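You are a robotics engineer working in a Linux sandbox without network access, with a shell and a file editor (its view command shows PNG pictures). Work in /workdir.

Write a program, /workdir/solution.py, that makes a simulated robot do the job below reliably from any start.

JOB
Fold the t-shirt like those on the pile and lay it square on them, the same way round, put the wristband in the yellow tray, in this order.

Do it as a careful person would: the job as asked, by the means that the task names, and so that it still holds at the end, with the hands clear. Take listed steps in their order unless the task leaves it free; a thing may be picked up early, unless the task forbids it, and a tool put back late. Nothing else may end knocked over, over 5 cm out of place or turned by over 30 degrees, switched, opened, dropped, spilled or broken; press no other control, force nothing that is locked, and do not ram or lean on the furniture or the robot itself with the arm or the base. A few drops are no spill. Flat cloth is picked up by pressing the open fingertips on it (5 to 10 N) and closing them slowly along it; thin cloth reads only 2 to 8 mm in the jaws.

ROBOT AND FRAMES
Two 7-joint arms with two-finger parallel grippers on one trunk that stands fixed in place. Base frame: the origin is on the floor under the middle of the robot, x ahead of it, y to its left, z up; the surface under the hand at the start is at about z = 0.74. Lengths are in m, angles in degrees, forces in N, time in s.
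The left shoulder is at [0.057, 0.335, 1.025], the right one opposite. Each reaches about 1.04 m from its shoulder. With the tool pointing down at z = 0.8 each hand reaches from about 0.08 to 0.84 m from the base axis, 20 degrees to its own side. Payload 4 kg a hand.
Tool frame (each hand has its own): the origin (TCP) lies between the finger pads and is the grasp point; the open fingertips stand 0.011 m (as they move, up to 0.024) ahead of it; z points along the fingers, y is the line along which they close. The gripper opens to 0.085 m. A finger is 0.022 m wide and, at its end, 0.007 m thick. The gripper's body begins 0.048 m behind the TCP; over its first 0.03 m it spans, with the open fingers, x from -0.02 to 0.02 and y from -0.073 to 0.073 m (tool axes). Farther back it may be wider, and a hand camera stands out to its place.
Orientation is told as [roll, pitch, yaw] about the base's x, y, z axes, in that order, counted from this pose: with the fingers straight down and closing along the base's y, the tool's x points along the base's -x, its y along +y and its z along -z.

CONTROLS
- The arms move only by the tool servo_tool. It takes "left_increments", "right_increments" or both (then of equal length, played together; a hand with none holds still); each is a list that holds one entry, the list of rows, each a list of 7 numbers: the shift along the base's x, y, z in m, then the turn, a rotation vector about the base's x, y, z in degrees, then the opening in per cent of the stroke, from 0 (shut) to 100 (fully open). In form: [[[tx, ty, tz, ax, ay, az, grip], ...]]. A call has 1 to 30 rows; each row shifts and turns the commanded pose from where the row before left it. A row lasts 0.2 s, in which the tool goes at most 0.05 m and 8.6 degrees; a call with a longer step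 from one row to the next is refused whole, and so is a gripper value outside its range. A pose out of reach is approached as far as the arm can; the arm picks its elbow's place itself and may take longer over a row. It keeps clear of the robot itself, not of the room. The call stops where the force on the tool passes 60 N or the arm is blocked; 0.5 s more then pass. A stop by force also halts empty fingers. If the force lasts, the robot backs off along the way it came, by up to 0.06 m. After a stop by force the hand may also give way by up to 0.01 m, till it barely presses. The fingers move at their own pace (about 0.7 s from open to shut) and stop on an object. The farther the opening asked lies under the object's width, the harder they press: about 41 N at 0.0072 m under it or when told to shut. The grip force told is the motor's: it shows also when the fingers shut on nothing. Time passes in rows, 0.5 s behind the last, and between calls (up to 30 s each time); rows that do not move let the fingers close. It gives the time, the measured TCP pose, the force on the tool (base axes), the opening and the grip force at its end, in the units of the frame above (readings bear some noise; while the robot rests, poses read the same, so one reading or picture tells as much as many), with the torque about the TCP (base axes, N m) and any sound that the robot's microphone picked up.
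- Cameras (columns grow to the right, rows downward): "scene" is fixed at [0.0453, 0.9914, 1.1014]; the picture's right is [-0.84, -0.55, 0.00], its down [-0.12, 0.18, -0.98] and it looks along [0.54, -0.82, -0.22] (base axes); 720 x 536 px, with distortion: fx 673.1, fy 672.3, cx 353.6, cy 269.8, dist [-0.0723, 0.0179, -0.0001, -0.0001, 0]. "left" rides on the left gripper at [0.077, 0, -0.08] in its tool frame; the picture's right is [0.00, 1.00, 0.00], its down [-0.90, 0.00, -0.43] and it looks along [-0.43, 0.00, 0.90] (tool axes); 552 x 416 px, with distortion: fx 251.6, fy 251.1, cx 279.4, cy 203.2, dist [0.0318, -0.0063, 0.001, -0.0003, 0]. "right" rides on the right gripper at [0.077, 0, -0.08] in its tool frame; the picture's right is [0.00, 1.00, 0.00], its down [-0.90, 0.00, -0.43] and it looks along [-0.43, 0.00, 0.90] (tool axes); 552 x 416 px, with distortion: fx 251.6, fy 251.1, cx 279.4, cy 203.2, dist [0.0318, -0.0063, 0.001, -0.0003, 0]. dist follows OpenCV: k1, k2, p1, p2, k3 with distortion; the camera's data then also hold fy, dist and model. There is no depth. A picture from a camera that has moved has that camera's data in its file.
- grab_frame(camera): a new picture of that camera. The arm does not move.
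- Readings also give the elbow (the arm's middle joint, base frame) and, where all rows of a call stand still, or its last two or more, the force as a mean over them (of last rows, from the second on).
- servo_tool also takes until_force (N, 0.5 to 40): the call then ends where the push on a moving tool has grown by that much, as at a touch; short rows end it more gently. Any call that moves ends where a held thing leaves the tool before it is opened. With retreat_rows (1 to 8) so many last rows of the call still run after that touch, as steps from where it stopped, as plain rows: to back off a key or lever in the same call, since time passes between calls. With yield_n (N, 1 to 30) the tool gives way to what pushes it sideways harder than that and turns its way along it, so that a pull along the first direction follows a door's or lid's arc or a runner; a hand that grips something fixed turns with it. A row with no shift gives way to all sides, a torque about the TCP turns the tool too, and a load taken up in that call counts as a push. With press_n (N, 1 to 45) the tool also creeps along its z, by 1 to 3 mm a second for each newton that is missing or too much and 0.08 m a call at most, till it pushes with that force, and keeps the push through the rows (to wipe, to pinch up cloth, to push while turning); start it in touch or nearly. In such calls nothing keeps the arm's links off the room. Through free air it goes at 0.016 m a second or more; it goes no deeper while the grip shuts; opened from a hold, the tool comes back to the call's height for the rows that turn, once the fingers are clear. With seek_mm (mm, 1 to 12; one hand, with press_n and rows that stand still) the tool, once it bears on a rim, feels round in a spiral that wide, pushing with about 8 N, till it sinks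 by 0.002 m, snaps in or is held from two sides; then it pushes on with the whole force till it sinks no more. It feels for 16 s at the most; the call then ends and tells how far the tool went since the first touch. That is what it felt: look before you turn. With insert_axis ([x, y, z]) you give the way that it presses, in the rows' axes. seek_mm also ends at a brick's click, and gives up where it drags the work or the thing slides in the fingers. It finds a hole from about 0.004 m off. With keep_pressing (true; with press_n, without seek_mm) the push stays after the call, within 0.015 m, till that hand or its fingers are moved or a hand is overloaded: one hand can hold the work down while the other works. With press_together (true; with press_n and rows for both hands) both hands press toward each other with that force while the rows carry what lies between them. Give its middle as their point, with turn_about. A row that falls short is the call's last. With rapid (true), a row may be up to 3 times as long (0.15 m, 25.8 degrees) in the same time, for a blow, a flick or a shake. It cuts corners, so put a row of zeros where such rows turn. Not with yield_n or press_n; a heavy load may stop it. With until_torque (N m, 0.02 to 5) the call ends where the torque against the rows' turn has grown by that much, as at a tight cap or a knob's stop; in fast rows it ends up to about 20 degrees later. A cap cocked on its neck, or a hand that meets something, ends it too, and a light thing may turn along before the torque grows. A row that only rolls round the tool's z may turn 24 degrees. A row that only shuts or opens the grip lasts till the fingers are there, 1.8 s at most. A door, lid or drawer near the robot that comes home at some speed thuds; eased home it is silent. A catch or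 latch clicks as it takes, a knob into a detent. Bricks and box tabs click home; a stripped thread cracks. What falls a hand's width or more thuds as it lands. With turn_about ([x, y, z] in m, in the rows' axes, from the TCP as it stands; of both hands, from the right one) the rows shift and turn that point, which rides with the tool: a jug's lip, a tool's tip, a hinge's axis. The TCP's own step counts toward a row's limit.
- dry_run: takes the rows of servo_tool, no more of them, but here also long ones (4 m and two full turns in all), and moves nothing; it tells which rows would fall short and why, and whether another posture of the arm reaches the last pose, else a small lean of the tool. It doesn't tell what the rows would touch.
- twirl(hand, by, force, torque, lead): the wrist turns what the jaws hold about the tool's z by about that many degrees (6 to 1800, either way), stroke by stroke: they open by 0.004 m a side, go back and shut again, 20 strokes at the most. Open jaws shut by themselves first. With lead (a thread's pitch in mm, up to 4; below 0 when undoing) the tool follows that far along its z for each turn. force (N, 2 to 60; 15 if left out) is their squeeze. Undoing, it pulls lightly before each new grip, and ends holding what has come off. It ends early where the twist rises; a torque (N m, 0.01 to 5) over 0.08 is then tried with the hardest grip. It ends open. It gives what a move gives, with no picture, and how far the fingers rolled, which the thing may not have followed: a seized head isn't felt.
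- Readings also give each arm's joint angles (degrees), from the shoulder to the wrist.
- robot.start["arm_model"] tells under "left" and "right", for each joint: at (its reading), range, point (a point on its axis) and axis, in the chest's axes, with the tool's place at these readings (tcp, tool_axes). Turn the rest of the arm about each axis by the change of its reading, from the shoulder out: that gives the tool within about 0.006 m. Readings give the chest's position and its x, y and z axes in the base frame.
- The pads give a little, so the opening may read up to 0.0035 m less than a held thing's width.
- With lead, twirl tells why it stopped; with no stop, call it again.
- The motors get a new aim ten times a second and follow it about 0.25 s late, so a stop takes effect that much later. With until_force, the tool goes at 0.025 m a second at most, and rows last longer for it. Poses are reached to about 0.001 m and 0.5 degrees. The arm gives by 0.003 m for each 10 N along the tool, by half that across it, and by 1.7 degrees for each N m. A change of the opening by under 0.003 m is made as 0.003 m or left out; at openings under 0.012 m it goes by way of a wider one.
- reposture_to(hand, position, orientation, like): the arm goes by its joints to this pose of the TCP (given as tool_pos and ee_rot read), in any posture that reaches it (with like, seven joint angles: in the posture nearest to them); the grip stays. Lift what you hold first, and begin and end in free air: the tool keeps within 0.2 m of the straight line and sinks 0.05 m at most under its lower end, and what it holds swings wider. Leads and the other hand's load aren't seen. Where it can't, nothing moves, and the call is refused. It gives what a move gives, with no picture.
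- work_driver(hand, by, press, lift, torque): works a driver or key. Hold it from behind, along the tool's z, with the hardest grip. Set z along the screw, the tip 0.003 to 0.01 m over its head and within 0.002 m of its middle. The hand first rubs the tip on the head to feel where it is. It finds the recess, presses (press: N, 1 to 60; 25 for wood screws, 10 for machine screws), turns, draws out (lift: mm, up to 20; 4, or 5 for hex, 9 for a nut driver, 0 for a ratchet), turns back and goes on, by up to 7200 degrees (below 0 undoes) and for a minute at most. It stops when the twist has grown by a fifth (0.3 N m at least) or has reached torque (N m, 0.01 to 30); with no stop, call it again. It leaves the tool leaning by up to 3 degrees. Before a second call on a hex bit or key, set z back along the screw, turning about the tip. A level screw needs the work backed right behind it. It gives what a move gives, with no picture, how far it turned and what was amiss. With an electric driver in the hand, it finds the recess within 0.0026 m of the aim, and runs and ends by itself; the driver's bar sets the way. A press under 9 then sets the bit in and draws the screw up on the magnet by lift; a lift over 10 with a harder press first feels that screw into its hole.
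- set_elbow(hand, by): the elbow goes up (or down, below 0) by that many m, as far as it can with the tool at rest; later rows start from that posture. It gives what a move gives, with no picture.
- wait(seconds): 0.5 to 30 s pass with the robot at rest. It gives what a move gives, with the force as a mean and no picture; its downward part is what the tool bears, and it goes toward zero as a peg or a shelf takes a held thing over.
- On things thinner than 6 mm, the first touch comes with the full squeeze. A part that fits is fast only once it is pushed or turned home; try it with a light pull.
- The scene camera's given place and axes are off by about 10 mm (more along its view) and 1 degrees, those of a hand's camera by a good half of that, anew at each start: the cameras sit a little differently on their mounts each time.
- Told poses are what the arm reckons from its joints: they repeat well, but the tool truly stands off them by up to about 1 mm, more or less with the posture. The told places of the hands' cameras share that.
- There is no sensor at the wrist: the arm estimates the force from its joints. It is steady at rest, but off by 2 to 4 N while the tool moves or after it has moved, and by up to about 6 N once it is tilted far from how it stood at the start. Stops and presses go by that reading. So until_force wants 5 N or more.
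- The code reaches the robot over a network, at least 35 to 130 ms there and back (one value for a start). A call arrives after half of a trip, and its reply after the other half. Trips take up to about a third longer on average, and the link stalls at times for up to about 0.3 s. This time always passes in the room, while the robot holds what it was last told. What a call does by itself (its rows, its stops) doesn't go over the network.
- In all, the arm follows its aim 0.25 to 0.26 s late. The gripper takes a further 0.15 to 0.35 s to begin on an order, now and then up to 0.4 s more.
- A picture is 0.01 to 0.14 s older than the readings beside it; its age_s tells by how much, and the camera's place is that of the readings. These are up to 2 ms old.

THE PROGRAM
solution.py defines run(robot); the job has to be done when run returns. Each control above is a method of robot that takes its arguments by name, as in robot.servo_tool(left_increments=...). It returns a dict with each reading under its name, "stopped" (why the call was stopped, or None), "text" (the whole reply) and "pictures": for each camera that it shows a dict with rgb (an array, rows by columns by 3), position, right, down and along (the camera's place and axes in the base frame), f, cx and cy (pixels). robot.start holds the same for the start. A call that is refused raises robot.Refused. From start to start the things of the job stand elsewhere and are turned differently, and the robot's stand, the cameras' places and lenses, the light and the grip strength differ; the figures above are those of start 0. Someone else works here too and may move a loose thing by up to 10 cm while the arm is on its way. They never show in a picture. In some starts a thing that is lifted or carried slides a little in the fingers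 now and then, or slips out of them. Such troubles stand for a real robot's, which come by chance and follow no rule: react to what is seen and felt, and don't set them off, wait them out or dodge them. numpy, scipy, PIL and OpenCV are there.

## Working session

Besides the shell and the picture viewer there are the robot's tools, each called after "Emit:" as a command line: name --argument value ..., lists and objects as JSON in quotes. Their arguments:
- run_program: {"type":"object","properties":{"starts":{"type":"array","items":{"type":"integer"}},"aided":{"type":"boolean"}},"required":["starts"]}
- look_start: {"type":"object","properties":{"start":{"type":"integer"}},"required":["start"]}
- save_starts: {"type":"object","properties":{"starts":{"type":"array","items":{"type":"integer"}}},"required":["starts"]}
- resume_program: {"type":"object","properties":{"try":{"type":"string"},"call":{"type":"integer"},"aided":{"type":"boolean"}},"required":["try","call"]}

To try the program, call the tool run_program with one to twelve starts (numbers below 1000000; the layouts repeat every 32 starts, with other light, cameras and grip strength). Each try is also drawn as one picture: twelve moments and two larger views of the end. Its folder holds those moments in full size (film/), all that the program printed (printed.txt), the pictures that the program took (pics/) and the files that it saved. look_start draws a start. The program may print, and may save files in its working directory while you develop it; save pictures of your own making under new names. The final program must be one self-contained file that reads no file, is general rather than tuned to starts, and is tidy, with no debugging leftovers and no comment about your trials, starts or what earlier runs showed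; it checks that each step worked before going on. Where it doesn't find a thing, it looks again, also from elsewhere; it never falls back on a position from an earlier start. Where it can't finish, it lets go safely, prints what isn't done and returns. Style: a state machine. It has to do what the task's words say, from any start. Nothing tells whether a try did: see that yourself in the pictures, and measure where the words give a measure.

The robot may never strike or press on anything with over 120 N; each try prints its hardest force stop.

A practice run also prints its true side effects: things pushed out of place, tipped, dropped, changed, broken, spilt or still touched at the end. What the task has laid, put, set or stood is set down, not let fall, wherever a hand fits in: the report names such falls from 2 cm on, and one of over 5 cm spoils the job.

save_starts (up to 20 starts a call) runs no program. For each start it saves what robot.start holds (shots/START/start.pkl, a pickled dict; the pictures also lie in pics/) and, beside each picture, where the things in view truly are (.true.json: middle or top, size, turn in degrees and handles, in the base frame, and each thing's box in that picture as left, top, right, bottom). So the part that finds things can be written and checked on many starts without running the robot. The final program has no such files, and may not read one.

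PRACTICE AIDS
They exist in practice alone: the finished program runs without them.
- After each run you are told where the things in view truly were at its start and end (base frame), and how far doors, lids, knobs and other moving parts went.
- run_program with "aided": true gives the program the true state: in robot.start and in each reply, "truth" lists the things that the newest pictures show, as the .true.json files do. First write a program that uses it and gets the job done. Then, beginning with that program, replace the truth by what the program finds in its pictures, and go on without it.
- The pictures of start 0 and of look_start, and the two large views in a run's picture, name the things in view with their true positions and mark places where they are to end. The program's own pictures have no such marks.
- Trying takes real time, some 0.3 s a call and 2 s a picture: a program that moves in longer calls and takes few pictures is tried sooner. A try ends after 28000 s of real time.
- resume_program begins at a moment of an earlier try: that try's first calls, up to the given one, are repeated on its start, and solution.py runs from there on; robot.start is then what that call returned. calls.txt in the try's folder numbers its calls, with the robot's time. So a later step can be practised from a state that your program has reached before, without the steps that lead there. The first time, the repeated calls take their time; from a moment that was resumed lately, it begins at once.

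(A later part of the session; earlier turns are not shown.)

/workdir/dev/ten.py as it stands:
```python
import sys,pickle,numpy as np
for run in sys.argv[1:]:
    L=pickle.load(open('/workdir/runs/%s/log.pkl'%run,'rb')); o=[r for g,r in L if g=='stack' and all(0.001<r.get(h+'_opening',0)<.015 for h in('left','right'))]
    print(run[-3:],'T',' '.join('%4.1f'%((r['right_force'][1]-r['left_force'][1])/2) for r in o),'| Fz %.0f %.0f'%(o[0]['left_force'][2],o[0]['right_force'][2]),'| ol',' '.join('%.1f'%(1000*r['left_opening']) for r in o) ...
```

```bash
cd /workdir; cat src/e_job.py
```

```text
# ---------------------------------------------------------------------------------------------- the job

ONE_LAYER = 0.0022      # least opening of fingers that hold a pinch of one layer of cloth
TWO_LAYERS = 0.0044
WAIST = 0.008           # by how much the strip's middle comes out narrower than its fold lines are aimed
COLLAR_LEAD = 0.032     # by how much the collar half is longer than the hem half, which it has to cover
INSET = {"left": 0.078, "right": 0.074}     # held so far from its edges, the strip hangs with its sides folded
STRETCH = 0.024         # by how much the hands move apart to keep the strip taut
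NEAT = 0.025            # how far the folded shirt's edges may lie off those of the pile
RELAY = np.array([0.56, 0.0])               # where the wristband is passed from one hand to the other


class State(enum.Enum):
    SURVEY = "survey"
    TURN_OVER = "turn_over"
    INSPECT = "inspect"
    TUCK_SIDE = "tuck_side"
    STACK = "stack"
    CHECK_PILE = "check_pile"
    FIND_BAND = "find_band"
    TAKE_BAND = "take_band"
    RELAY_BAND = "relay_band"
    PUT_BAND = "put_band"
    CHECK_TRAY = "check_tray"
    DONE = "done"


# For each state: how many setbacks it may meet, and the state that follows one.
PLAN = {State.SURVEY: (3, State.SURVEY),
        State.TURN_OVER: (2, State.INSPECT),
        State.INSPECT: (3, State.INSPECT),
        State.TUCK_SIDE: (2, State.INSPECT),
        State.STACK: (2, State.INSPECT),
        State.CHECK_PILE: (2, State.CHECK_PILE),
        State.FIND_BAND: (2, State.FIND_BAND),
        State.TAKE_BAND: (6, State.FIND_BAND),
        State.RELAY_BAND: (5, State.FIND_BAND),
        State.PUT_BAND: (5, State.FIND_BAND),
        State.CHECK_TRAY: (3, State.FIND_BAND)}
MOST_STEPS = 60


class Job:
    """The state machine: each state is a method that does one step and returns the next state."""

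    def __init__(self, robot):
        self.robot = robot
        self.arms = Arms(robot)
        self.mounts = {hand: np.zeros(6) for hand in HANDS}
        self.setbacks = collections.Counter()
        self.undone = {"shirt": "the shirt is not folded and laid on the pile",
                       "wristband": "the wristband is not in the yellow tray"}
        self.flat = self.shirt = self.pile = self.tray = self.band = None
        self.shirt_y = self.half_width = None
        self.lifted = False
        self.holder = self.lean = self.offset = self.grip_height = None

    def work(self):
        state = State.SURVEY
        for _ in range(MOST_STEPS):
            state = self.step(state)
            if state is State.DONE:
                break
        with contextlib.suppress(Setback, self.robot.Refused):
            self.arms.release()
            self.arms.regroup(left=ELBOW_UP, right=ELBOW_UP)
        print("Not done: %s." % "; ".join(self.undone.values()) if self.undone else "The job is done.")

    def step(self, state):
        try:
            return getattr(self, state.value)()
        except (Setback, self.robot.Refused, ValueError) as trouble:
            print("Setback in %s: %s" % (state.name, trouble))
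        with contextlib.suppress(Setback, self.robot.Refused):
            self.arms.release()
        self.setbacks[state] += 1
        allowed, fallback = PLAN[state]
        return fallback if self.setbacks[state] <= allowed else State.DONE

    # ------------------------------------------------------------------ looking

    def view(self, hand):
        return View(hand, self.robot.grab_frame(camera=hand)["pictures"][hand], self.arms.opening(hand) < 0.01)

    def views_from(self, state, **places):
        """Pictures with the fingertips at (x, y, z, azimuth, tilt); each setback of the state shifts those places."""
        shift = ((0, 0, 0), (-0.02, 0.05, 0.03), (0.02, -0.05, 0.02), (-0.04, 0, 0.05))[self.setbacks[state] % 4]
        self.arms.rise(0.88)
        self.arms.move({hand: Goal(np.add(place[:3], shift), aim(*place[3:]), 0.0) for hand, place in places.items()})
        return [self.view(hand) for hand in places]

    def look_at_pile(self, state, middle):
        x, y = middle
        views = [self.views_from(state, right=(x - 0.072, y + aside, 1.235, 0, 10))[0] for aside in (0.13, 0)]
        return Pile(views[::-1], self.mounts, middle)

    def lies_as_seen(self, mask, points):
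        """Whether the cloth round these points, under the hands, still lies where the mask has it."""
        top = TopView([self.view(hand) for hand in HANDS], self.mounts)
        near = np.min([np.linalg.norm(top.xy - point[:2], axis=2) for point in points], axis=0) < 0.08
        cloth = top.maps["blue"] > BLUE_LEVEL
        bare = ~cloth & (top.maps["light"] > BARE_LEVEL)
        added = cloth & ~ndimage.binary_dilation(mask, iterations=8)
        missing = bare & ndimage.binary_erosion(mask, iterations=8)
        changed = (added | missing) & near & top.seen & ~self.pile.covers(top.xy, 0.02)
        return changed.sum() * CELL ** 2 < 0.001

    def survey(self):
        """Looks over the table, sets the cameras right and measures the spread shirt and the pile."""
        self.arms.regroup(left=ELBOW_UP, right=ELBOW_UP)
        views = self.views_from(State.SURVEY, left=(0.5, 0.5, 1.15, 90, 10), right=(0.5, -0.45, 1.15, -90, 10))
        for x, tilt in ((0.66, 20), (0.34, 10)):
            views += self.views_from(State.SURVEY, left=(x, 0.3, 1.17, 0, tilt), right=(x, -0.15, 1.17, 0, tilt))
        top = TopView(views, self.mounts)
        if len(top.cloths()) < 2:
            raise Setback("the shirt and the pile are not both in view")
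        self.mounts = calibrate(views, top.xy[top.cloths()[0]])
        top = TopView(views, self.mounts)
        shirt, pile = top.cloths()[:2]
        self.pile = self.look_at_pile(State.SURVEY, top.xy[pile].mean(0))
        self.flat = FlatShirt(top, shirt, 2 * self.pile.length - 0.01)
        self.shirt_y = self.flat.frame.origin[1]
        self.half_width = (self.pile.width + WAIST) / 2
        top = TopView(views, self.mounts, TABLE + 0.015)
        band = band_in(top)
        self.band = band and band.middle
        self.tray = tray_in(top) or self.search(tray_in, "yellow tray", None)
        return State.TURN_OVER

    def inspect(self):
        """Looks at the shirt on the table, checks the last fold and goes on by how far the shirt has come."""
        self.arms.regroup(left=ELBOW_UP, right=ELBOW_UP)
        edge, y = self.pile.frame.origin[0], self.shirt_y
        views = []
        for x, tilt in ((edge + 0.12, 10), (edge + 0.38, 20)):
            views += self.views_from(State.INSPECT, left=(x, y + 0.14, 1.17, 0, tilt),
                                     right=(x, y - 0.14, 1.17, 0, tilt))
        top = TopView(views, self.mounts)
        beside_pile = top.cloths(~self.pile.covers(top.xy, 0.012))
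        masks = [mask for mask in beside_pile if abs(top.xy[mask][:, 1].mean() - y) < 0.25]
        if not masks:
            if self.lifted:
                return State.CHECK_PILE
            raise Setback("the shirt is not in view")
        if emblem_in(top, masks[0]) is None:
            return State.SURVEY
        self.shirt = shirt = TurnedShirt(top, masks[0], self.flat)
        folds = [-shirt.right, shirt.left] if shirt.narrow else [-shirt.right]
        misfit = max(abs(fold @ [1, u] - self.half_width) for fold in folds for u in (0.08, 0.62))
        if abs(shirt.hem) > 0.06 or misfit > 0.06:
            raise Setback("the shirt does not lie flat and straight")
        return State.STACK if shirt.narrow else State.TUCK_SIDE

    # ------------------------------------------------------------------ handling cloth

    def take_cloth(self, mask, thickness, rows, **pinches):
        """Pinches the cloth with both hands; one that gets too little spreads it out again and presses harder."""
        arms = self.arms
        arms.move({hand: pinch.above(0.1, shut=True) for hand, pinch in pinches.items()})
        if not self.lies_as_seen(mask, [pinch.point for pinch in pinches.values()]):
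            raise Setback("the shirt has been moved")
        arms.move(*({hand: pinch.above(height) for hand, pinch in pinches.items()} for height in (0.06, 0.016)))

        def stages(parts):
            return [{hand: pinch.stage(asked, reached) for hand, pinch in pinches.items()}
                    for asked, reached in zip([*parts[1:], parts[-1]], parts)]

        parts = np.linspace(0, 1, rows + 1)
        for attempt in range(3):
            if attempt:
                arms.move(*stages(parts[::-1]))
                for pinch in pinches.values():
                    pinch.point = pinch.point - 0.001 * UP
            arms.move({"rows": 2, **{hand: pinch.stage(0, 0) for hand, pinch in pinches.items()}}, *stages(parts))
            pinches = {hand: pinch for hand, pinch in pinches.items() if arms.opening(hand) < thickness}
            if not pinches:
                break
        if min(arms.opening(hand) for hand in HANDS) < ONE_LAYER:
            raise Setback("the cloth stays on the table")
        self.carry({hand: Goal(arms.tip(hand) + 0.03 * UP) for hand in HANDS})

    def carry(self, *waypoints):
        """Moves the held cloth; a move that falls short is taken up again toward its end."""
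        try:
            self.arms.move(*waypoints, stride=0.04, per_call=13)
        except OutOfReach:
            self.arms.move(waypoints[-1], stride=0.04, per_call=13, slack=0.04)
        if min(self.arms.opening(hand) for hand in HANDS) < 0.001:
            raise Setback("the cloth has slipped from the fingers")

    def let_go(self, away, tilt=0.0):
        """Opens the fingers and draws them off the cloth: along it, tilting them that way, and then up and apart."""
        arms, about = self.arms, np.cross(away, UP)
        apart = {"left": np.array([0, 0.03, 0.06]), "right": np.array([0, 0, 0.06])}
        arms.move({hand: Goal(opening=0.03) for hand in HANDS},
                  {hand: Goal(arms.tip(hand) + away, turned(arms.axes(hand), about, tilt)) for hand in HANDS},
                  {hand: Goal(arms.tip(hand) + 1.25 * away + apart[hand]) for hand in HANDS})

    # ------------------------------------------------------------------ folding

    def free_place(self, far_hold):
        """A frame for the turned shirt that is clear of the pile and the tray, with its far hold within reach."""
        taken = max(self.pile.outline[:, 1].max(), self.tray.middle[1] + self.tray.size[1] / 2)
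        least = taken + 0.025 + self.half_width
        for y in np.append(np.arange(-0.03, least, -0.005), least):
            frame = Frame((self.pile.frame.origin[0] - 0.012, y), 0.0)
            if np.linalg.norm(frame.at(*far_hold) - SHOULDER["right"]) < REACH - 0.025:
                break
        return frame

    def turn_over(self):
        """Carries the right side over by its hem corner and its sleeve's upper edge, which keeps the shoulder taut."""
        flat, half, gap = self.flat, self.half_width, 0.044
        near_v, far_v = flat.width / 2 + 0.002 - gap, flat.cuff - 0.094
        near_u = max(0.016, self.pile.frame.origin[0] + 0.01 - flat.frame.at(0, -near_v)[0])
        far_u = flat.sleeve_edge @ [1, far_v] - 0.016
        twist = math.degrees(math.atan(-flat.sleeve_edge[1]))
        place = self.free_place((far_u, far_v))
        near_slide = flat.frame.across * gap / 2
        far_slide = turned(near_slide, UP, -twist)
        corner, sleeve = flat.frame.at(near_u, -near_v) - near_slide, flat.frame.at(far_u, -far_v) - far_slide
        self.arms.regroup(left=ELBOW_UP, right=ELBOW_OUT)
        self.take_cloth(flat.mask, ONE_LAYER, 5,
                        left=Pinch(corner, aim(flat.frame.heading, -20), gap, 0.0012, near_slide),
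                        right=Pinch(sleeve, upright("right", sleeve, flat.frame.heading - twist), gap, 0.0012,
                                    far_slide))

        def both(near, far, roll, azimuth):
            """Goals with the holds at (v, height) in the turned shirt's frame."""
            near_axes = turned(aim(0, -10), place.along, -roll)
            return {"left": Goal(place.at(near_u, near[0], TABLE + near[1]), near_axes),
                    "right": Goal(place.at(far_u, far[0], TABLE + far[1]), aim(azimuth, 9))}

        near_z, far_z = near_v + half + 0.03, far_v + half - 0.052
        near_end, far_end = near_v + 0.018, far_v - 0.008
        self.shirt_y = place.at(0, 0.08)[1]
        self.carry(both((-half - 0.047, near_z), (-half - 0.155, far_z), 20, 0))
        self.carry(both((0.05 - half, near_z), (0.06 - half, far_z), 20, 0),
                   both((near_end - 0.01, 0.04), (near_end - 0.01, 0.09), 0, twist),
                   both((near_end, 0.016), (far_end, 0.016), 0, twist))
        self.let_go(0.012 * place.across)
        return State.INSPECT

    def tuck_side(self):
        """Lifts the left fold line till the side hangs free, and draws that side flat under the shirt."""
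        frame, half, gap = self.shirt.frame, self.half_width, 0.052
        near_u = max(self.shirt.hem + 0.03, self.pile.frame.origin[0] + 0.02 - frame.at(0, half)[0])
        far_u = self.flat.length - 0.075
        spots = {"left": frame.at(near_u, half), "right": frame.at(far_u, half)}
        axes = {hand: upright(hand, spot, frame.heading) for hand, spot in spots.items()}
        slide, held, stretch = -frame.across * gap / 2, half - gap / 2, 0.014
        self.arms.regroup(left=ELBOW_UP, right=ELBOW_OUT)
        self.take_cloth(self.shirt.mask, ONE_LAYER, 6,
                        **{hand: Pinch(spots[hand], axes[hand], gap, 0.0012, slide) for hand in HANDS})

        def both(v, height, *rolls):
            """Goals with the fold line taut at (v, height) in the shirt's frame."""
            return {hand: Goal(frame.at(u, v, TABLE + height), turned(axes[hand], frame.along, -roll))
                    for hand, u, roll in zip(HANDS, (near_u - stretch, far_u + stretch), rolls)}

        self.shirt_y = frame.at(self.flat.length / 2, 0)[1]
        self.carry(both(0.02 - half, half + held + 0.003, 15, 0))
        self.carry(both(-0.045, 0.11, 22, 5), both(0.02, 0.045, 22, 5), both(held + 0.015, 0.016, 30, 10))
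        self.let_go(0.02 * frame.across)
        return State.INSPECT

    def landing(self, side, height):
        """How far back over the pile the left hand reaches, and the lean it had best have when it takes the strip."""
        pile = self.pile
        for back in pile.length + np.arange(0.02, -0.03, -0.003):
            tip = pile.frame.at(back, side, pile.top + height)
            if np.linalg.norm(tip - SHOULDER["left"]) < REACH:
                break
        fingers = within_reach("left", tip, aim(pile.frame.heading - 90))[:, 2]
        return back, np.clip(math.degrees(math.atan2(-fingers[1], -fingers[2])) - 20, 20, 33)

    def stack(self):
        """Lifts the strip across its middle, by both layers of each side, and lays it on the pile, ends first."""
        arms, frame, gap = self.arms, self.shirt.frame, 0.065
        self.pile = pile = self.look_at_pile(State.STACK, self.pile.middle)
        u = (self.flat.length - COLLAR_LEAD) / 2
        hang = self.flat.length - u - gap / 2
        left, right = self.shirt.left @ [1, u], self.shirt.right @ [1, u]
        middle = (left + right) / 2
        holds = {"left": left - INSET["left"], "right": right + INSET["right"]}
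        sides = {hand: holds[hand] - middle + way * STRETCH / 2 for hand, way in zip(HANDS, (1, -1))}
        back, lean = self.landing(sides["left"], hang + 0.03)
        leans = {"left": lean, "right": 0}
        axes = {hand: aim(frame.heading - 90, leans[hand]) for hand in HANDS}
        arms.regroup(left=ELBOW_UP, right=ELBOW_UP)
        self.take_cloth(self.shirt.mask, TWO_LAYERS, 7,
                        **{hand: Pinch(frame.at(u, holds[hand]), axes[hand], gap, 0.0007) for hand in HANDS})

        def over_pile(along, height):
            """Goals with the held ridge so far along the pile and so high over it, however the hands must lean."""
            goals = {}
            for hand in HANDS:
                tip = pile.frame.at(along, sides[hand], pile.top + height)
                leant = within_reach(hand, tip, aim(pile.frame.heading - 90, leans[hand]))
                goals[hand] = Goal(tip + 0.016 * (leant[:, 2] - axes[hand][:, 2]), leant)
            return goals

        touchdown = (back - 0.005, hang + 0.005)
        slope = np.linspace(touchdown, (gap / 2 + 0.035, 0.04), 4)[1:]
        self.lifted = True
        self.carry({hand: Goal(frame.at(u, middle + sides[hand], pile.top + hang + 0.03)) for hand in HANDS})
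        self.carry(over_pile(back, hang + 0.03))
        self.carry({"rows": 8, **over_pile(*touchdown)})
        self.carry(*(over_pile(*point) for point in slope), over_pile(gap / 2 + 0.004, 0.02))
        self.let_go(0.004 * UP - 0.04 * pile.frame.along, 16)
        arms.move({"left": Goal(arms.tip("left") + [0.08, 0.12, 0.08]),
                   "right": Goal(arms.tip("right") + [0.08, 0, 0.06])})
        return State.CHECK_PILE

    def check_pile(self):
        """Makes sure that the pile has grown by a shirt, and measures how square that one lies."""
        self.arms.regroup(left=ELBOW_UP, right=ELBOW_UP)
        stacked = self.look_at_pile(State.CHECK_PILE, self.pile.middle)
        if stacked.top < self.pile.top + 0.008:
            raise Setback("the pile has not grown")
        misfit = np.abs(self.pile.bounds(stacked.outline) - self.pile.bounds(self.pile.outline)).max()
        if misfit > NEAT:
            self.undone["shirt"] = "the folded shirt lies %.0f mm off the edges of the pile" % (1000 * misfit)
        else:
            del self.undone["shirt"]
        return State.FIND_BAND

    # ------------------------------------------------------------------ the wristband

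    def small_things(self, hand):
        """A top view at the height of the wristband and the tray, from where the hand is."""
        return TopView([self.view(hand)], self.mounts, TABLE + 0.012)

    def search(self, finder, name, last_seen):
        """Looks for a thing where it was last seen, then all over the table."""
        spots = [] if last_seen is None else [last_seen]
        spots += [(x, y) for y in (0.55, 0.15, -0.2, -0.55) for x in (0.7, 0.4)]
        for x, y in spots:
            hand = "left" if y > 0 else "right"
            azimuth = azimuth_of(hand, (x, y))
            self.arms.regroup(left=ELBOW_UP, right=ELBOW_UP)
            self.arms.move({hand: Goal(np.array([x, y, 1.05]) - 0.1 * aim(azimuth)[:, 0], aim(azimuth, 15))})
            found = finder(self.small_things(hand))
            if found is not None:
                return found
        raise Setback("the %s is nowhere to be seen" % name)

    def in_tray(self, band):
        return self.tray.nearest_side(band)[0] > BAND - 0.003

    def find_band(self):
        self.tray = self.search(tray_in, "yellow tray", self.tray.middle)
        self.band = self.search(band_in, "wristband", self.band).middle
        return State.CHECK_TRAY if self.in_tray(self.band) else State.TAKE_BAND

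    def hover_over_band(self, hand, axes, distance):
        """Holds the open fingers over the wristband, and follows it if it is no longer where it was."""
        for _ in range(4):
            self.arms.move({hand: Goal(np.append(self.band, TABLE) - distance * axes[:, 2], axes, STROKE)})
            band = band_in(self.small_things(hand))
            if band is None:
                break
            shift, self.band = np.linalg.norm(band.middle - self.band), band.middle
            if shift < 0.01:
                return band
        raise Setback("the wristband is not under the hand")

    def take_band(self):
        """Takes the wristband by its wall, one finger inside it; if it leans on the tray, by its raised side."""
        arms = self.arms
        hand = self.holder = "left" if self.band[1] > RELAY[1] + 0.13 else "right"
        end = RELAY if hand == "left" else self.tray.middle
        self.lean = 5 + max(lean_for(hand, np.append(spot, TABLE)) for spot in (self.band, end))
        axes = aim(azimuth_of(hand, self.band), self.lean)
        arms.regroup(**{other: ELBOW_UP for other in HANDS if other != hand})
        for distance in (0.15, 0.08):
            band = self.hover_over_band(hand, axes, distance)
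        inside, outward = self.tray.nearest_side(self.band)
        height = 0.004 + 0.011 * abs(axes[2, 0])
        toward = axes[:, 1] * (-1) ** self.setbacks[State.TAKE_BAND]
        if abs(inside) < BAND - 0.003:
            height, toward = RIM + 0.003, math.copysign(1, inside) * outward
            axes = aim(math.degrees(math.atan2(toward[1], toward[0])) % 180 - 90)
        elif band.size[0] < 0.84 * band.size[1]:
            self.topple(hand, band, axes)
            return State.FIND_BAND
        self.offset = np.array([0, math.copysign(BAND, toward @ axes[:, 1]), 0])
        wall = np.append(self.band, TABLE + height) + axes @ self.offset
        arms.move({hand: Goal(wall + 0.06 * UP, axes, 0.038)}, {"rows": 2, hand: Goal(wall + 0.025 * UP)})
        arms.feel(hand, wall, 8)
        if arms.tip(hand)[2] > wall[2] + 0.007:
            raise Setback("a finger has landed on something")
        arms.move({"rows": 5, hand: Goal(opening=0.0)}, {"rows": 2, hand: Goal()})
        self.grip_height = min(arms.tip(hand)[2] - TABLE, 0.012)
        azimuth = math.degrees(math.atan2(axes[1, 0], axes[0, 0]))
        self.carry_band(np.append(self.band, TABLE + height + 0.01), azimuth=azimuth)
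        return State.RELAY_BAND if hand == "left" else State.PUT_BAND

    def topple(self, hand, band, axes):
        """Lays the wristband flat again when it stands on its edge."""
        way = band.frame.along * math.copysign(1, band.frame.local(RELAY)[0])
        top = np.append(band.middle, TABLE + 1.6 * BAND)
        self.arms.move({hand: Goal(top - 0.04 * way + 0.05 * UP, axes, 0.0)}, {"rows": 3, hand: Goal(top - 0.04 * way)})
        self.arms.feel(hand, top + 0.02 * way, 8)

    def carry_band(self, *bottoms, azimuth=None):
        """Takes the middle of the held wristband's underside through these points."""
        arms, hand = self.arms, self.holder
        for bottom in bottoms:
            axes = aim(azimuth_of(hand, bottom) if azimuth is None else azimuth, self.lean)
            try:
                arms.move({hand: Goal(bottom + axes @ self.offset + self.grip_height * UP, axes)}, stride=0.03)
            finally:
                self.band = (arms.tip(hand) - arms.axes(hand) @ self.offset)[:2]
            if not arms.holds(hand):
                raise Setback("the wristband is not in the fingers")

    def set_band_down(self, floor):
        arms, hand = self.arms, self.holder
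        arms.feel(hand, np.append(arms.tip(hand)[:2], floor + self.grip_height - 0.0015), 6)
        arms.move({"rows": 3, hand: Goal(opening=0.03)}, {"rows": 2, hand: Goal()},
                  {hand: Goal(arms.tip(hand) + 0.14 * UP)})

    def relay_band(self):
        """Sets the wristband down where the right hand, which reaches the tray, can take it."""
        self.carry_band(np.append(RELAY, TABLE + 0.015))
        self.set_band_down(TABLE)
        return State.TAKE_BAND

    def put_band(self):
        """Carries the wristband low past the pile, makes sure of the tray under it and sets it down there."""
        over = TABLE + RIM + 0.012
        ways = [self.band]
        clear = max(self.tray.middle[1] + 0.15, self.pile.outline[:, 1].max() + 0.08)
        if self.band[1] > clear:
            ways.append((self.tray.middle[0], clear))
        self.carry_band(*(np.append(way, over) for way in ways))
        middle = self.tray.middle
        for _ in range(5):
            self.carry_band(np.append(middle, over), azimuth=np.clip(self.tray.frame.heading, -40, 40))
            tray = tray_in(self.small_things(self.holder), in_part=True)
            if tray is None:
                break
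            shift, middle = np.linalg.norm(tray.middle - middle), tray.middle
            if shift < 0.015:
                self.tray = tray
                self.set_band_down(TABLE + 0.004)
                return State.CHECK_TRAY
        raise Setback("the tray is not under the hand")

    def check_tray(self):
        self.arms.rise(0.88)
        azimuth = azimuth_of("right", self.tray.middle)
        lookout = np.append(self.tray.middle, 0.95) - 0.08 * aim(azimuth)[:, 0]
        self.arms.move({"right": Goal(lookout, aim(azimuth, 15), 0.0)})
        top = self.small_things("right")
        tray, band = tray_in(top), band_in(top)
        self.tray = tray or self.tray
        if tray is None or band is None or not self.in_tray(band.middle):
            raise Setback("the wristband does not show in the tray")
        del self.undone["wristband"]
        return State.DONE


def run(robot):
    Job(robot).work()
```

```bash
cd /workdir; python3 dev/met.py view/met.png $(ls runs|grep ^031); python3 dev/ba.py view/ba.png $(ls runs|grep ^031); python3 dev/ten.py $(ls runs|grep ^031)
```

```text
704 L0  in  80  75 w 275 tl 33+31 tr +4 o 7.7 7.0 n1 | L 142 144 153 R 137 140 147 | W 302 out  11   8 hump  14 ev  -3
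707 L3  in  79  75 w 269 tl 34+38 tr +7 o 6.0 7.7 n1 | L 145 139 148 R 129 137 140 | W 293 out   6   6 hump  16 ev  -5
710 L6  in  80  75 w 277 tl 33+44 tr +8 o 5.3 7.1 n1 | L 141 139 147 R 141 146 144 | W 296 out   6   5 hump  20 ev -10
711 L7  in  79  75 w 267 tl 32+27 tr +1 o 6.5 6.8 n1 | L 133 133 138 R 129 141 143 | W 285 out   5   6 hump  13 ev -12
719 L15 in  80  75 w 276 tl 20+26 tr +1 o 6.4 7.6 n1 | L 136 138 150 R 135 137 141 | W 291 out  11   5 hump  15 ev  -5
723 L19 in  80  74 w 281 tl 23+26 tr -0 o 6.8 8.0 n1 | L 147 147 154 R 137 140 149 | W 306 out   9  11 hump  14 ev  -3
725 L21 in  80  75 w 272 tl 34+40 tr +6 o 5.0 7.3 n1 | L 141 139 132 R 132 135 150 | W 291 out   5  17 hump  18 ev -11
730 L26 in  80  75 w 277 tl 26+27 tr +2 o 6.8 6.8 n1 | L 138 142 153 R 138 144 153 | W 306 out  11   9 hump  15 ev  -0
731 L27 in  80  74 w 274 tl 21+26 tr -1 o 6.7 7.7 n1 | L 144 151 150 R 129 135 140 | W 294 out   5   5 hump  12 ev   4
733 L29 in  79  75 w 276 tl 20+27 tr +1 o 5.9 6.5 n1 | L 136 133 130 R 137 135 140 | W 281 out   5   5 hump  18 ev  -7
734 L30 in  80  73 w 238 tl 33+45 tr +4 o 7.6 6.7 n1 | L 123 135 153 R 128 132 137 | W 293 out  18   8 hump  13 ev  -3
742 L6  in  80  74 w 264 tl 33+44 tr +8 o 5.3 6.6 n1 | L 138 147 145 R 127 134 140 | W 291 out   5   8 hump  14 ev   2
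704 far max/med 177 164 near max/med -181 -179  L 139 R -147 | 704 far max/med 192 174 near max/med -180 -179  L 154 R -156 | 
707 far max/med 176 164 near max/med -181 -179  L 136 R -149 | 707 far max/med 185 166 near max/med -180 -177  L 144 R -151 | 
710 far max/med 176 163 near max/med -181 -179  L 141 R -144 | 710 far max/med 173 164 near max/med -186 -183  L 149 R -153 | 
711 far max/med 178 166 near max/med -179 -178  L 139 R -146 | 711 far max/med 174 161 near max/med -184 -182  L 138 R -153 | 
719 far max/med 173 161 near max/med -182 -182  L 140 R -144 | 719 far max/med 180 162 near max/med -192 -189  L 149 R -146 | 
723 far max/med 177 165 near max/med -181 -180  L 142 R -145 | 723 far max/med 190 168 near max/med -187 -183  L 156 R -154 | 
725 far max/med 177 165 near max/med -179 -177  L 146 R -138 | 725 far max/med 186 170 near max/med -183 -180  L 145 R -150 | 
730 far max/med 178 165 near max/med -180 -179  L 140 R -146 | 730 far max/med 187 171 near max/med -181 -179  L 153 R -159 | 
731 far max/med 180 167 near max/med -183 -178  L 141 R -146 | 731 far max/med 179 164 near max/med -189 -185  L 153 R -143 | 
733 far max/med 177 165 near max/med -179 -177  L 145 R -140 | 733 far max/med 176 163 near max/med -184 -181  L 144 R -139 | 
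734 far max/med 179 167 near max/med -176 -175  L 142 R -142 | 734 far max/med 180 170 near max/med -177 -174  L 153 R -137 | 
742 far max/med 175 163 near max/med -181 -180  L 141 R -144 | 742 far max/med 180 164 near max/med -184 -183  L 152 R -145 | 
704 T  1.9  0.0  4.7  3.7  3.3  3.0 | Fz 9 10 | ol 8.3 7.7 7.7 7.0 7.0 7.7 | or 8.0 7.0 7.7 7.0 7.0 7.0
707 T  0.8  0.8  9.1  6.7  6.4  7.2 | Fz 9 6 | ol 6.5 6.0 6.0 6.0 6.0 6.0 | or 8.0 7.7 7.7 7.7 7.7 7.7
710 T  0.0  1.1  6.3  4.7  4.6  5.8 | Fz 5 4 | ol 6.5 5.9 5.9 5.3 5.3 5.3 | or 7.1 7.1 7.1 6.8 6.8 7.1
711 T  0.1 -0.7  9.2  8.4  6.7  8.1 | Fz 14 10 | ol 6.5 6.5 6.5 6.5 6.5 6.5 | or 6.8 6.8 6.8 6.8 6.8 6.8
719 T  0.2  0.1  8.5  6.4  5.8  6.8 | Fz 8 7 | ol 6.9 6.9 6.4 6.4 6.4 6.4 | or 7.6 7.6 7.6 7.6 7.6 7.6
723 T  0.2 -0.3  9.9  7.2  6.0  9.2 | Fz 10 7 | ol 7.2 6.8 6.8 6.8 6.8 6.8 | or 8.0 8.0 7.6 7.6 7.6 8.0
725 T  1.9  1.1  7.9  7.2  5.7  4.8  5.5 | Fz 8 4 | ol 6.3 5.3 5.3 5.3 5.3 5.3 5.0 | or 7.6 7.3 7.3 7.3 7.3 7.3 7.3
730 T  1.6  0.8  7.7  5.7  6.7  7.2 | Fz 8 4 | ol 7.2 7.2 7.2 6.8 6.8 6.8 | or 7.2 6.8 6.8 6.8 6.8 6.8
731 T  1.6  1.8  7.9  6.4  6.4  6.5 | Fz 10 5 | ol 7.7 6.7 6.7 6.7 6.7 6.7 | or 8.3 8.3 7.7 7.7 7.7 7.7
733 T -0.5 -0.1  7.1  7.1  7.5  8.4 | Fz 9 6 | ol 6.5 5.9 5.9 5.9 5.9 5.9 | or 6.5 6.5 6.5 6.5 6.5 6.5
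734 T -0.8 -0.1  9.0  8.1  5.3  4.7  8.0 | Fz 8 8 | ol 8.4 8.1 8.1 8.1 7.6 7.6 7.6 | or 6.7 6.7 6.7 6.7 6.7 6.7 6.7
742 T  0.6 -0.2  8.4  6.2  6.6  8.4 | Fz 10 7 | ol 5.9 5.6 5.6 5.6 5.6 5.3 | or 7.3 7.3 7.3 6.6 6.6 6.6
```

View /workdir/view/met.png

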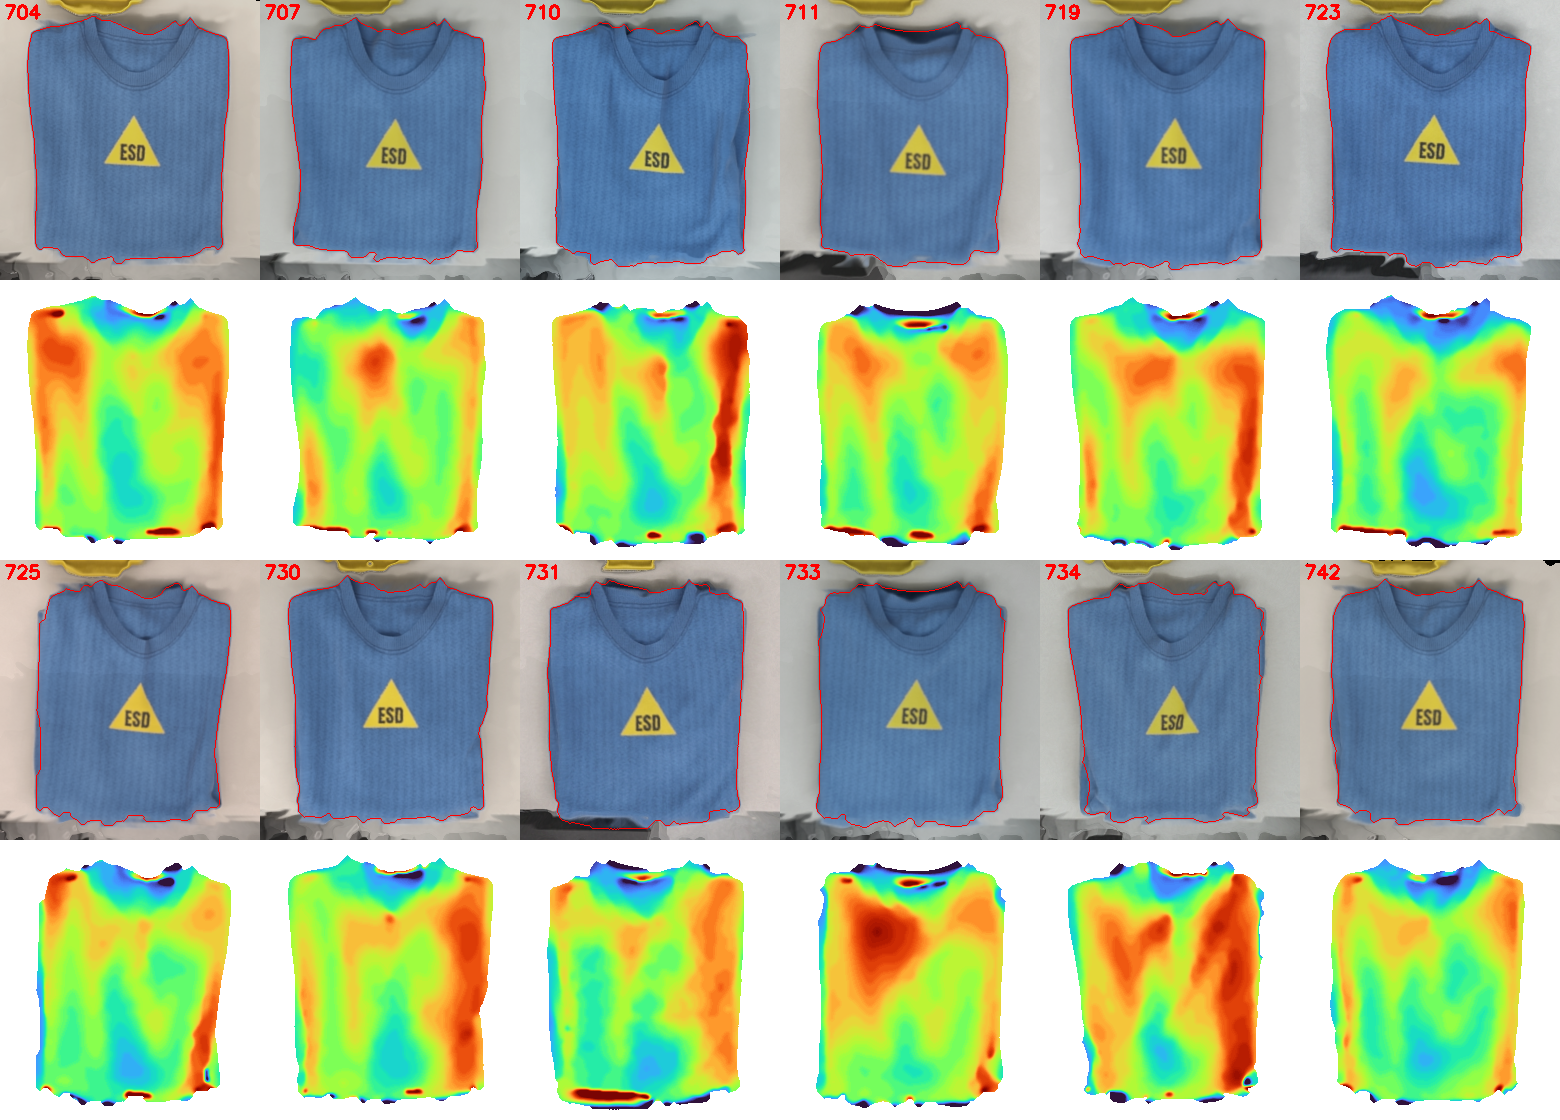

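View /workdir/runs/031_start734/film.png

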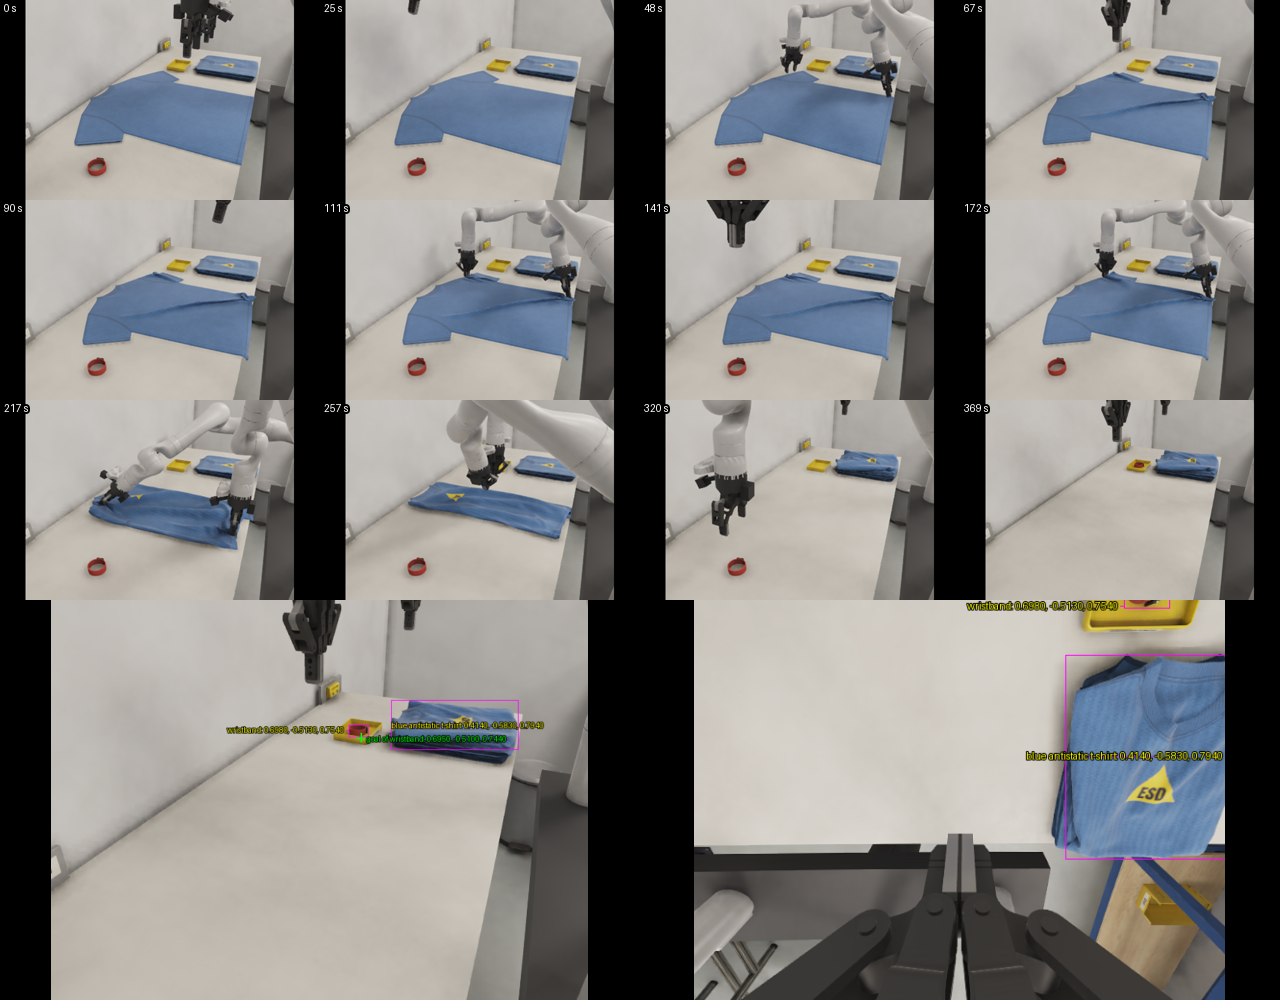

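```bash
cd /workdir; ls runs/031_start734 runs/031_start734/pics | head -80; cat dev/wrap.py; sed -n 1,110p runs/031_start734/calls.txt | cut -c1-160
```

```text
runs/031_start734:
calls.txt
film
film.png
hm.pkl
log.pkl
mounts.pkl
pics
printed.txt
solution.py
state_check_tray.pkl
state_find_band.pkl
state_put_band.pkl
state_relay_band.pkl
state_scan_pile.pkl
state_stack.pkl
state_survey.pkl
state_take_band.pkl
state_tuck_side.pkl
state_turn_over.pkl
trace.txt

runs/031_start734/pics:
000_left.json
000_left.png
000_right.json
000_right.png
000_scene.json
000_scene.png
007_left.json
007_left.png
008_right.json
008_right.png
011_left.json
011_left.png
012_right.json
012_right.png
014_left.json
014_left.png
015_right.json
015_right.png
018_right.json
018_right.png
020_right.json
020_right.png
027_left.json
027_left.png
028_right.json
028_right.png
047_left.json
047_left.png
048_right.json
048_right.png
050_left.json
050_left.png
051_right.json
051_right.png
056_left.json
056_left.png
057_right.json
057_right.png
060_left.json
060_left.png
061_right.json
061_right.png
063_left.json
063_left.png
064_right.json
064_right.png
067_right.json
067_right.png
069_right.json
069_right.png
075_left.json
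075_left.png
076_right.json
076_right.png
096_left.json
096_left.png
097_right.json


import os, pickle, time, traceback
def start_no(): return int(os.getcwd().split('start')[-1].split('_')[0])
def freeze(o):
    if type(o).__name__ in('Frame','FlatShirt','Pile','TurnedShirt','Footprint'): return ('__obj__',type(o).__name__,{k:freeze(v) for k,v in vars(o).items()})
    return o
def thaw(o):
    if isinstance(o,tuple) and len(o)==3 and isinstance(o[0],str) and o[0]=='__obj__':
        x=object.__new__(globals()[o[1]]); vars(x).update({k:thaw(v) for k,v in o[2].items()}); return x
    return o
class Spy:
    """logs calls"""
    def __init__(s,robot):
        s.r=robot; s.Refused=robot.Refused; s.log=[]; s.f=open('trace.txt','w'); s.t0=time.time(); s.start=robot.start
        s.log.append(('start',s.start)); s.tag=''; s.calls=0
    def say(s,*a): print(*a,file=s.f,flush=True)
    def __getattr__(s,name):
        def call(**kw):
            r=dict(getattr(s.r,name)(**kw)); s.calls+=1
            if name=='servo_tool' and SNAP and all(0.001<r[h+'_opening']<0.015 for h in HANDS):
                r['snaps']={c:s.r.grab_frame(camera=c)['pictures'][c] for c in SNAP}; s.calls+=len(SNAP)
            r['calls']=s.calls
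            s.log.append((s.tag,r))
            if name in('servo_tool','reposture_to'):
                n=len([v for k,v in kw.items() if 'incr' in k][0][0]) if name=='servo_tool' else -1
                s.say('#%d/%d %s n=%d t=%.1f wall=%.0f'%(len(s.log)-1,s.calls,s.tag,n,r.get('time_s',-1),time.time()-s.t0),r.get('stopped') or '',' | '.join(l for l in r['text'].split('\n') if ':' not in l[:34] and 'joints allow' not in l))
                for h in HANDS:
                    if h+'_increments' in kw or kw.get('hand')==h: s.say('    ',h[0],r[h+'_tool_pos'],'F',r[h+'_force'],'o',r[h+'_opening'],r[h+'_finger_force'],np.round(r.get(h+'_joint angles')).astype(int))
            return r
        return call
    def save(s): pickle.dump(s.log,open('log.pkl','wb'))
class DevJob(Job):
    prev=None
    def look_at_pile(s,state,middle):
        p=Job.look_at_pile(s,state,middle)
        if state is State.CHECK_PILE: s.stacked=p
        return p
    def step(s,state):
        spy=s.robot; np.set_printoptions(precision=3,suppress=True,linewidth=200)
        spy.tag=tag={State.INSPECT:s.prev,State.CHECK_PILE:'stack'}.get(state) or state.value
        if state in(State.TURN_OVER,State.TUCK_SIDE): s.prev=state.value
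        nxt=Job.step(s,state)
        spy.say('==',state.name,'->',nxt.name,'call',spy.calls,'stray %.4f'%getattr(s,'stray',0),'top %.4f'%(s.pile.top if s.pile else 0),'%.4f'%s.stacked.top if hasattr(s,'stacked') else '')
        def dump(tag): pickle.dump({k:freeze(v) for k,v in vars(s).items() if k not in('robot','arms','setbacks')},open('state_%s.pkl'%tag,'wb'))
        dump(tag); pickle.dump(s.mounts,open('mounts.pkl','wb'))
        scan={State.STACK:'scan_strip',State.TUCK_SIDE:'scan_turned'}.get(nxt) if state is State.INSPECT else 'scan_pile' if state is State.CHECK_PILE else None
        if scan in SCANS: spy.tag=scan; globals()[scan](s); dump(scan)
        return State.DONE if nxt.value==STOP else nxt
def run(robot):
    spy=Spy(robot); V=dict(VARIANT(start_no())); spy.say(V)
    for k,v in V.items():
        assert k in globals(),k; globals()[k]=v
    try: DevJob(spy).work()
    except Exception: spy.say(traceback.format_exc()); print(traceback.format_exc()[-400:])
    finally: spy.save()
def scan(job,c,z,xs):
    for i,dx in enumerate(xs):
        for dy in (-0.11,-0.04,0.03,0.11)[::1-2*(i%2)]:
            job.arms.move({'right':Goal((c[0]+dx,c[1]+dy,z),aim(0,10),0.0)}); r=job.robot.grab_frame(camera='right')
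def scan_pile(job): scan(job,job.pile.frame.at(.18,0),1.03,(-0.15,0.02))
def scan_strip(job):
    job.arms.move({'left':Goal((0.5,0.35,1.1))}); scan(job,job.shirt.frame.at(.35,0),1.0,(-0.27,-0.04,0.17))
    job.arms.regroup(left=ELBOW_UP,right=ELBOW_UP)
def scan_turned(job): scan_strip(job)
SNAP=(); SCANS=(); STOP=None
def VARIANT(n): return {}
1 8.9 s reposture_to
2 18.0 s reposture_to
3 19.4 s servo_tool
4 22.2 s servo_tool
5 22.4 s grab_frame
6 22.5 s grab_frame
7 25.3 s servo_tool
8 25.4 s grab_frame
9 25.6 s grab_frame
10 27.8 s servo_tool
11 27.9 s grab_frame
12 28.0 s grab_frame
13 31.1 s servo_tool
14 31.2 s grab_frame
15 32.6 s servo_tool
16 32.7 s grab_frame
17 36.5 s servo_tool
18 41.8 s reposture_to
19 42.6 s servo_tool
20 46.4 s servo_tool
21 46.5 s grab_frame
22 46.6 s grab_frame
23 48.3 s servo_tool
24 50.5 s servo_tool
25 51.2 s servo_tool
26 52.7 s servo_tool
27 53.8 s wait
28 54.6 s servo_tool
29 59.9 s servo_tool
30 62.0 s servo_tool
31 63.3 s servo_tool
32 67.0 s servo_tool
33 70.2 s reposture_to
34 71.0 s servo_tool
35 72.8 s servo_tool
36 72.9 s grab_frame
37 73.0 s grab_frame
38 74.9 s servo_tool
39 75.0 s grab_frame
40 75.1 s grab_frame
41 77.1 s servo_tool
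42 77.9 s servo_tool
43 80.7 s servo_tool
44 80.8 s grab_frame
45 80.9 s grab_frame
46 83.7 s servo_tool
47 83.8 s grab_frame
48 84.0 s grab_frame
49 86.4 s servo_tool
50 86.5 s grab_frame
51 86.6 s grab_frame
52 89.7 s servo_tool
53 89.8 s grab_frame
54 91.2 s servo_tool
55 91.2 s grab_frame
56 94.2 s servo_tool
57 98.5 s reposture_to
58 99.3 s servo_tool
59 102.7 s servo_tool
60 102.8 s grab_frame
61 102.9 s grab_frame
62 104.5 s servo_tool
63 106.8 s servo_tool
64 108.6 s servo_tool
65 110.8 s servo_tool
66 112.6 s servo_tool
67 114.8 s servo_tool
68 115.9 s wait
69 116.7 s servo_tool
70 117.5 s servo_tool
71 120.7 s servo_tool
72 122.1 s servo_tool
73 126.0 s servo_tool
74 129.2 s reposture_to
75 130.0 s servo_tool
76 131.6 s servo_tool
77 131.7 s grab_frame
78 131.8 s grab_frame
79 133.8 s servo_tool
80 133.8 s grab_frame
81 134.0 s grab_frame
82 136.0 s servo_tool
83 137.5 s reposture_to
84 138.3 s servo_tool
85 141.1 s servo_tool
86 141.2 s grab_frame
87 141.3 s grab_frame
88 144.9 s servo_tool
89 145.0 s grab_frame
90 145.1 s grab_frame
91 148.1 s servo_tool
92 148.2 s grab_frame
93 148.3 s grab_frame
94 151.9 s servo_tool
95 152.0 s grab_frame
96 153.2 s servo_tool
97 153.3 s grab_frame
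98 157.2 s servo_tool
99 162.3 s reposture_to
100 163.1 s servo_tool
101 166.5 s servo_tool
102 166.6 s grab_frame
103 166.7 s grab_frame
104 168.4 s servo_tool
105 170.6 s servo_tool
106 172.4 s servo_tool
107 174.6 s servo_tool
108 176.1 s servo_tool
109 178.7 s servo_tool
110 181.5 s servo_tool
```

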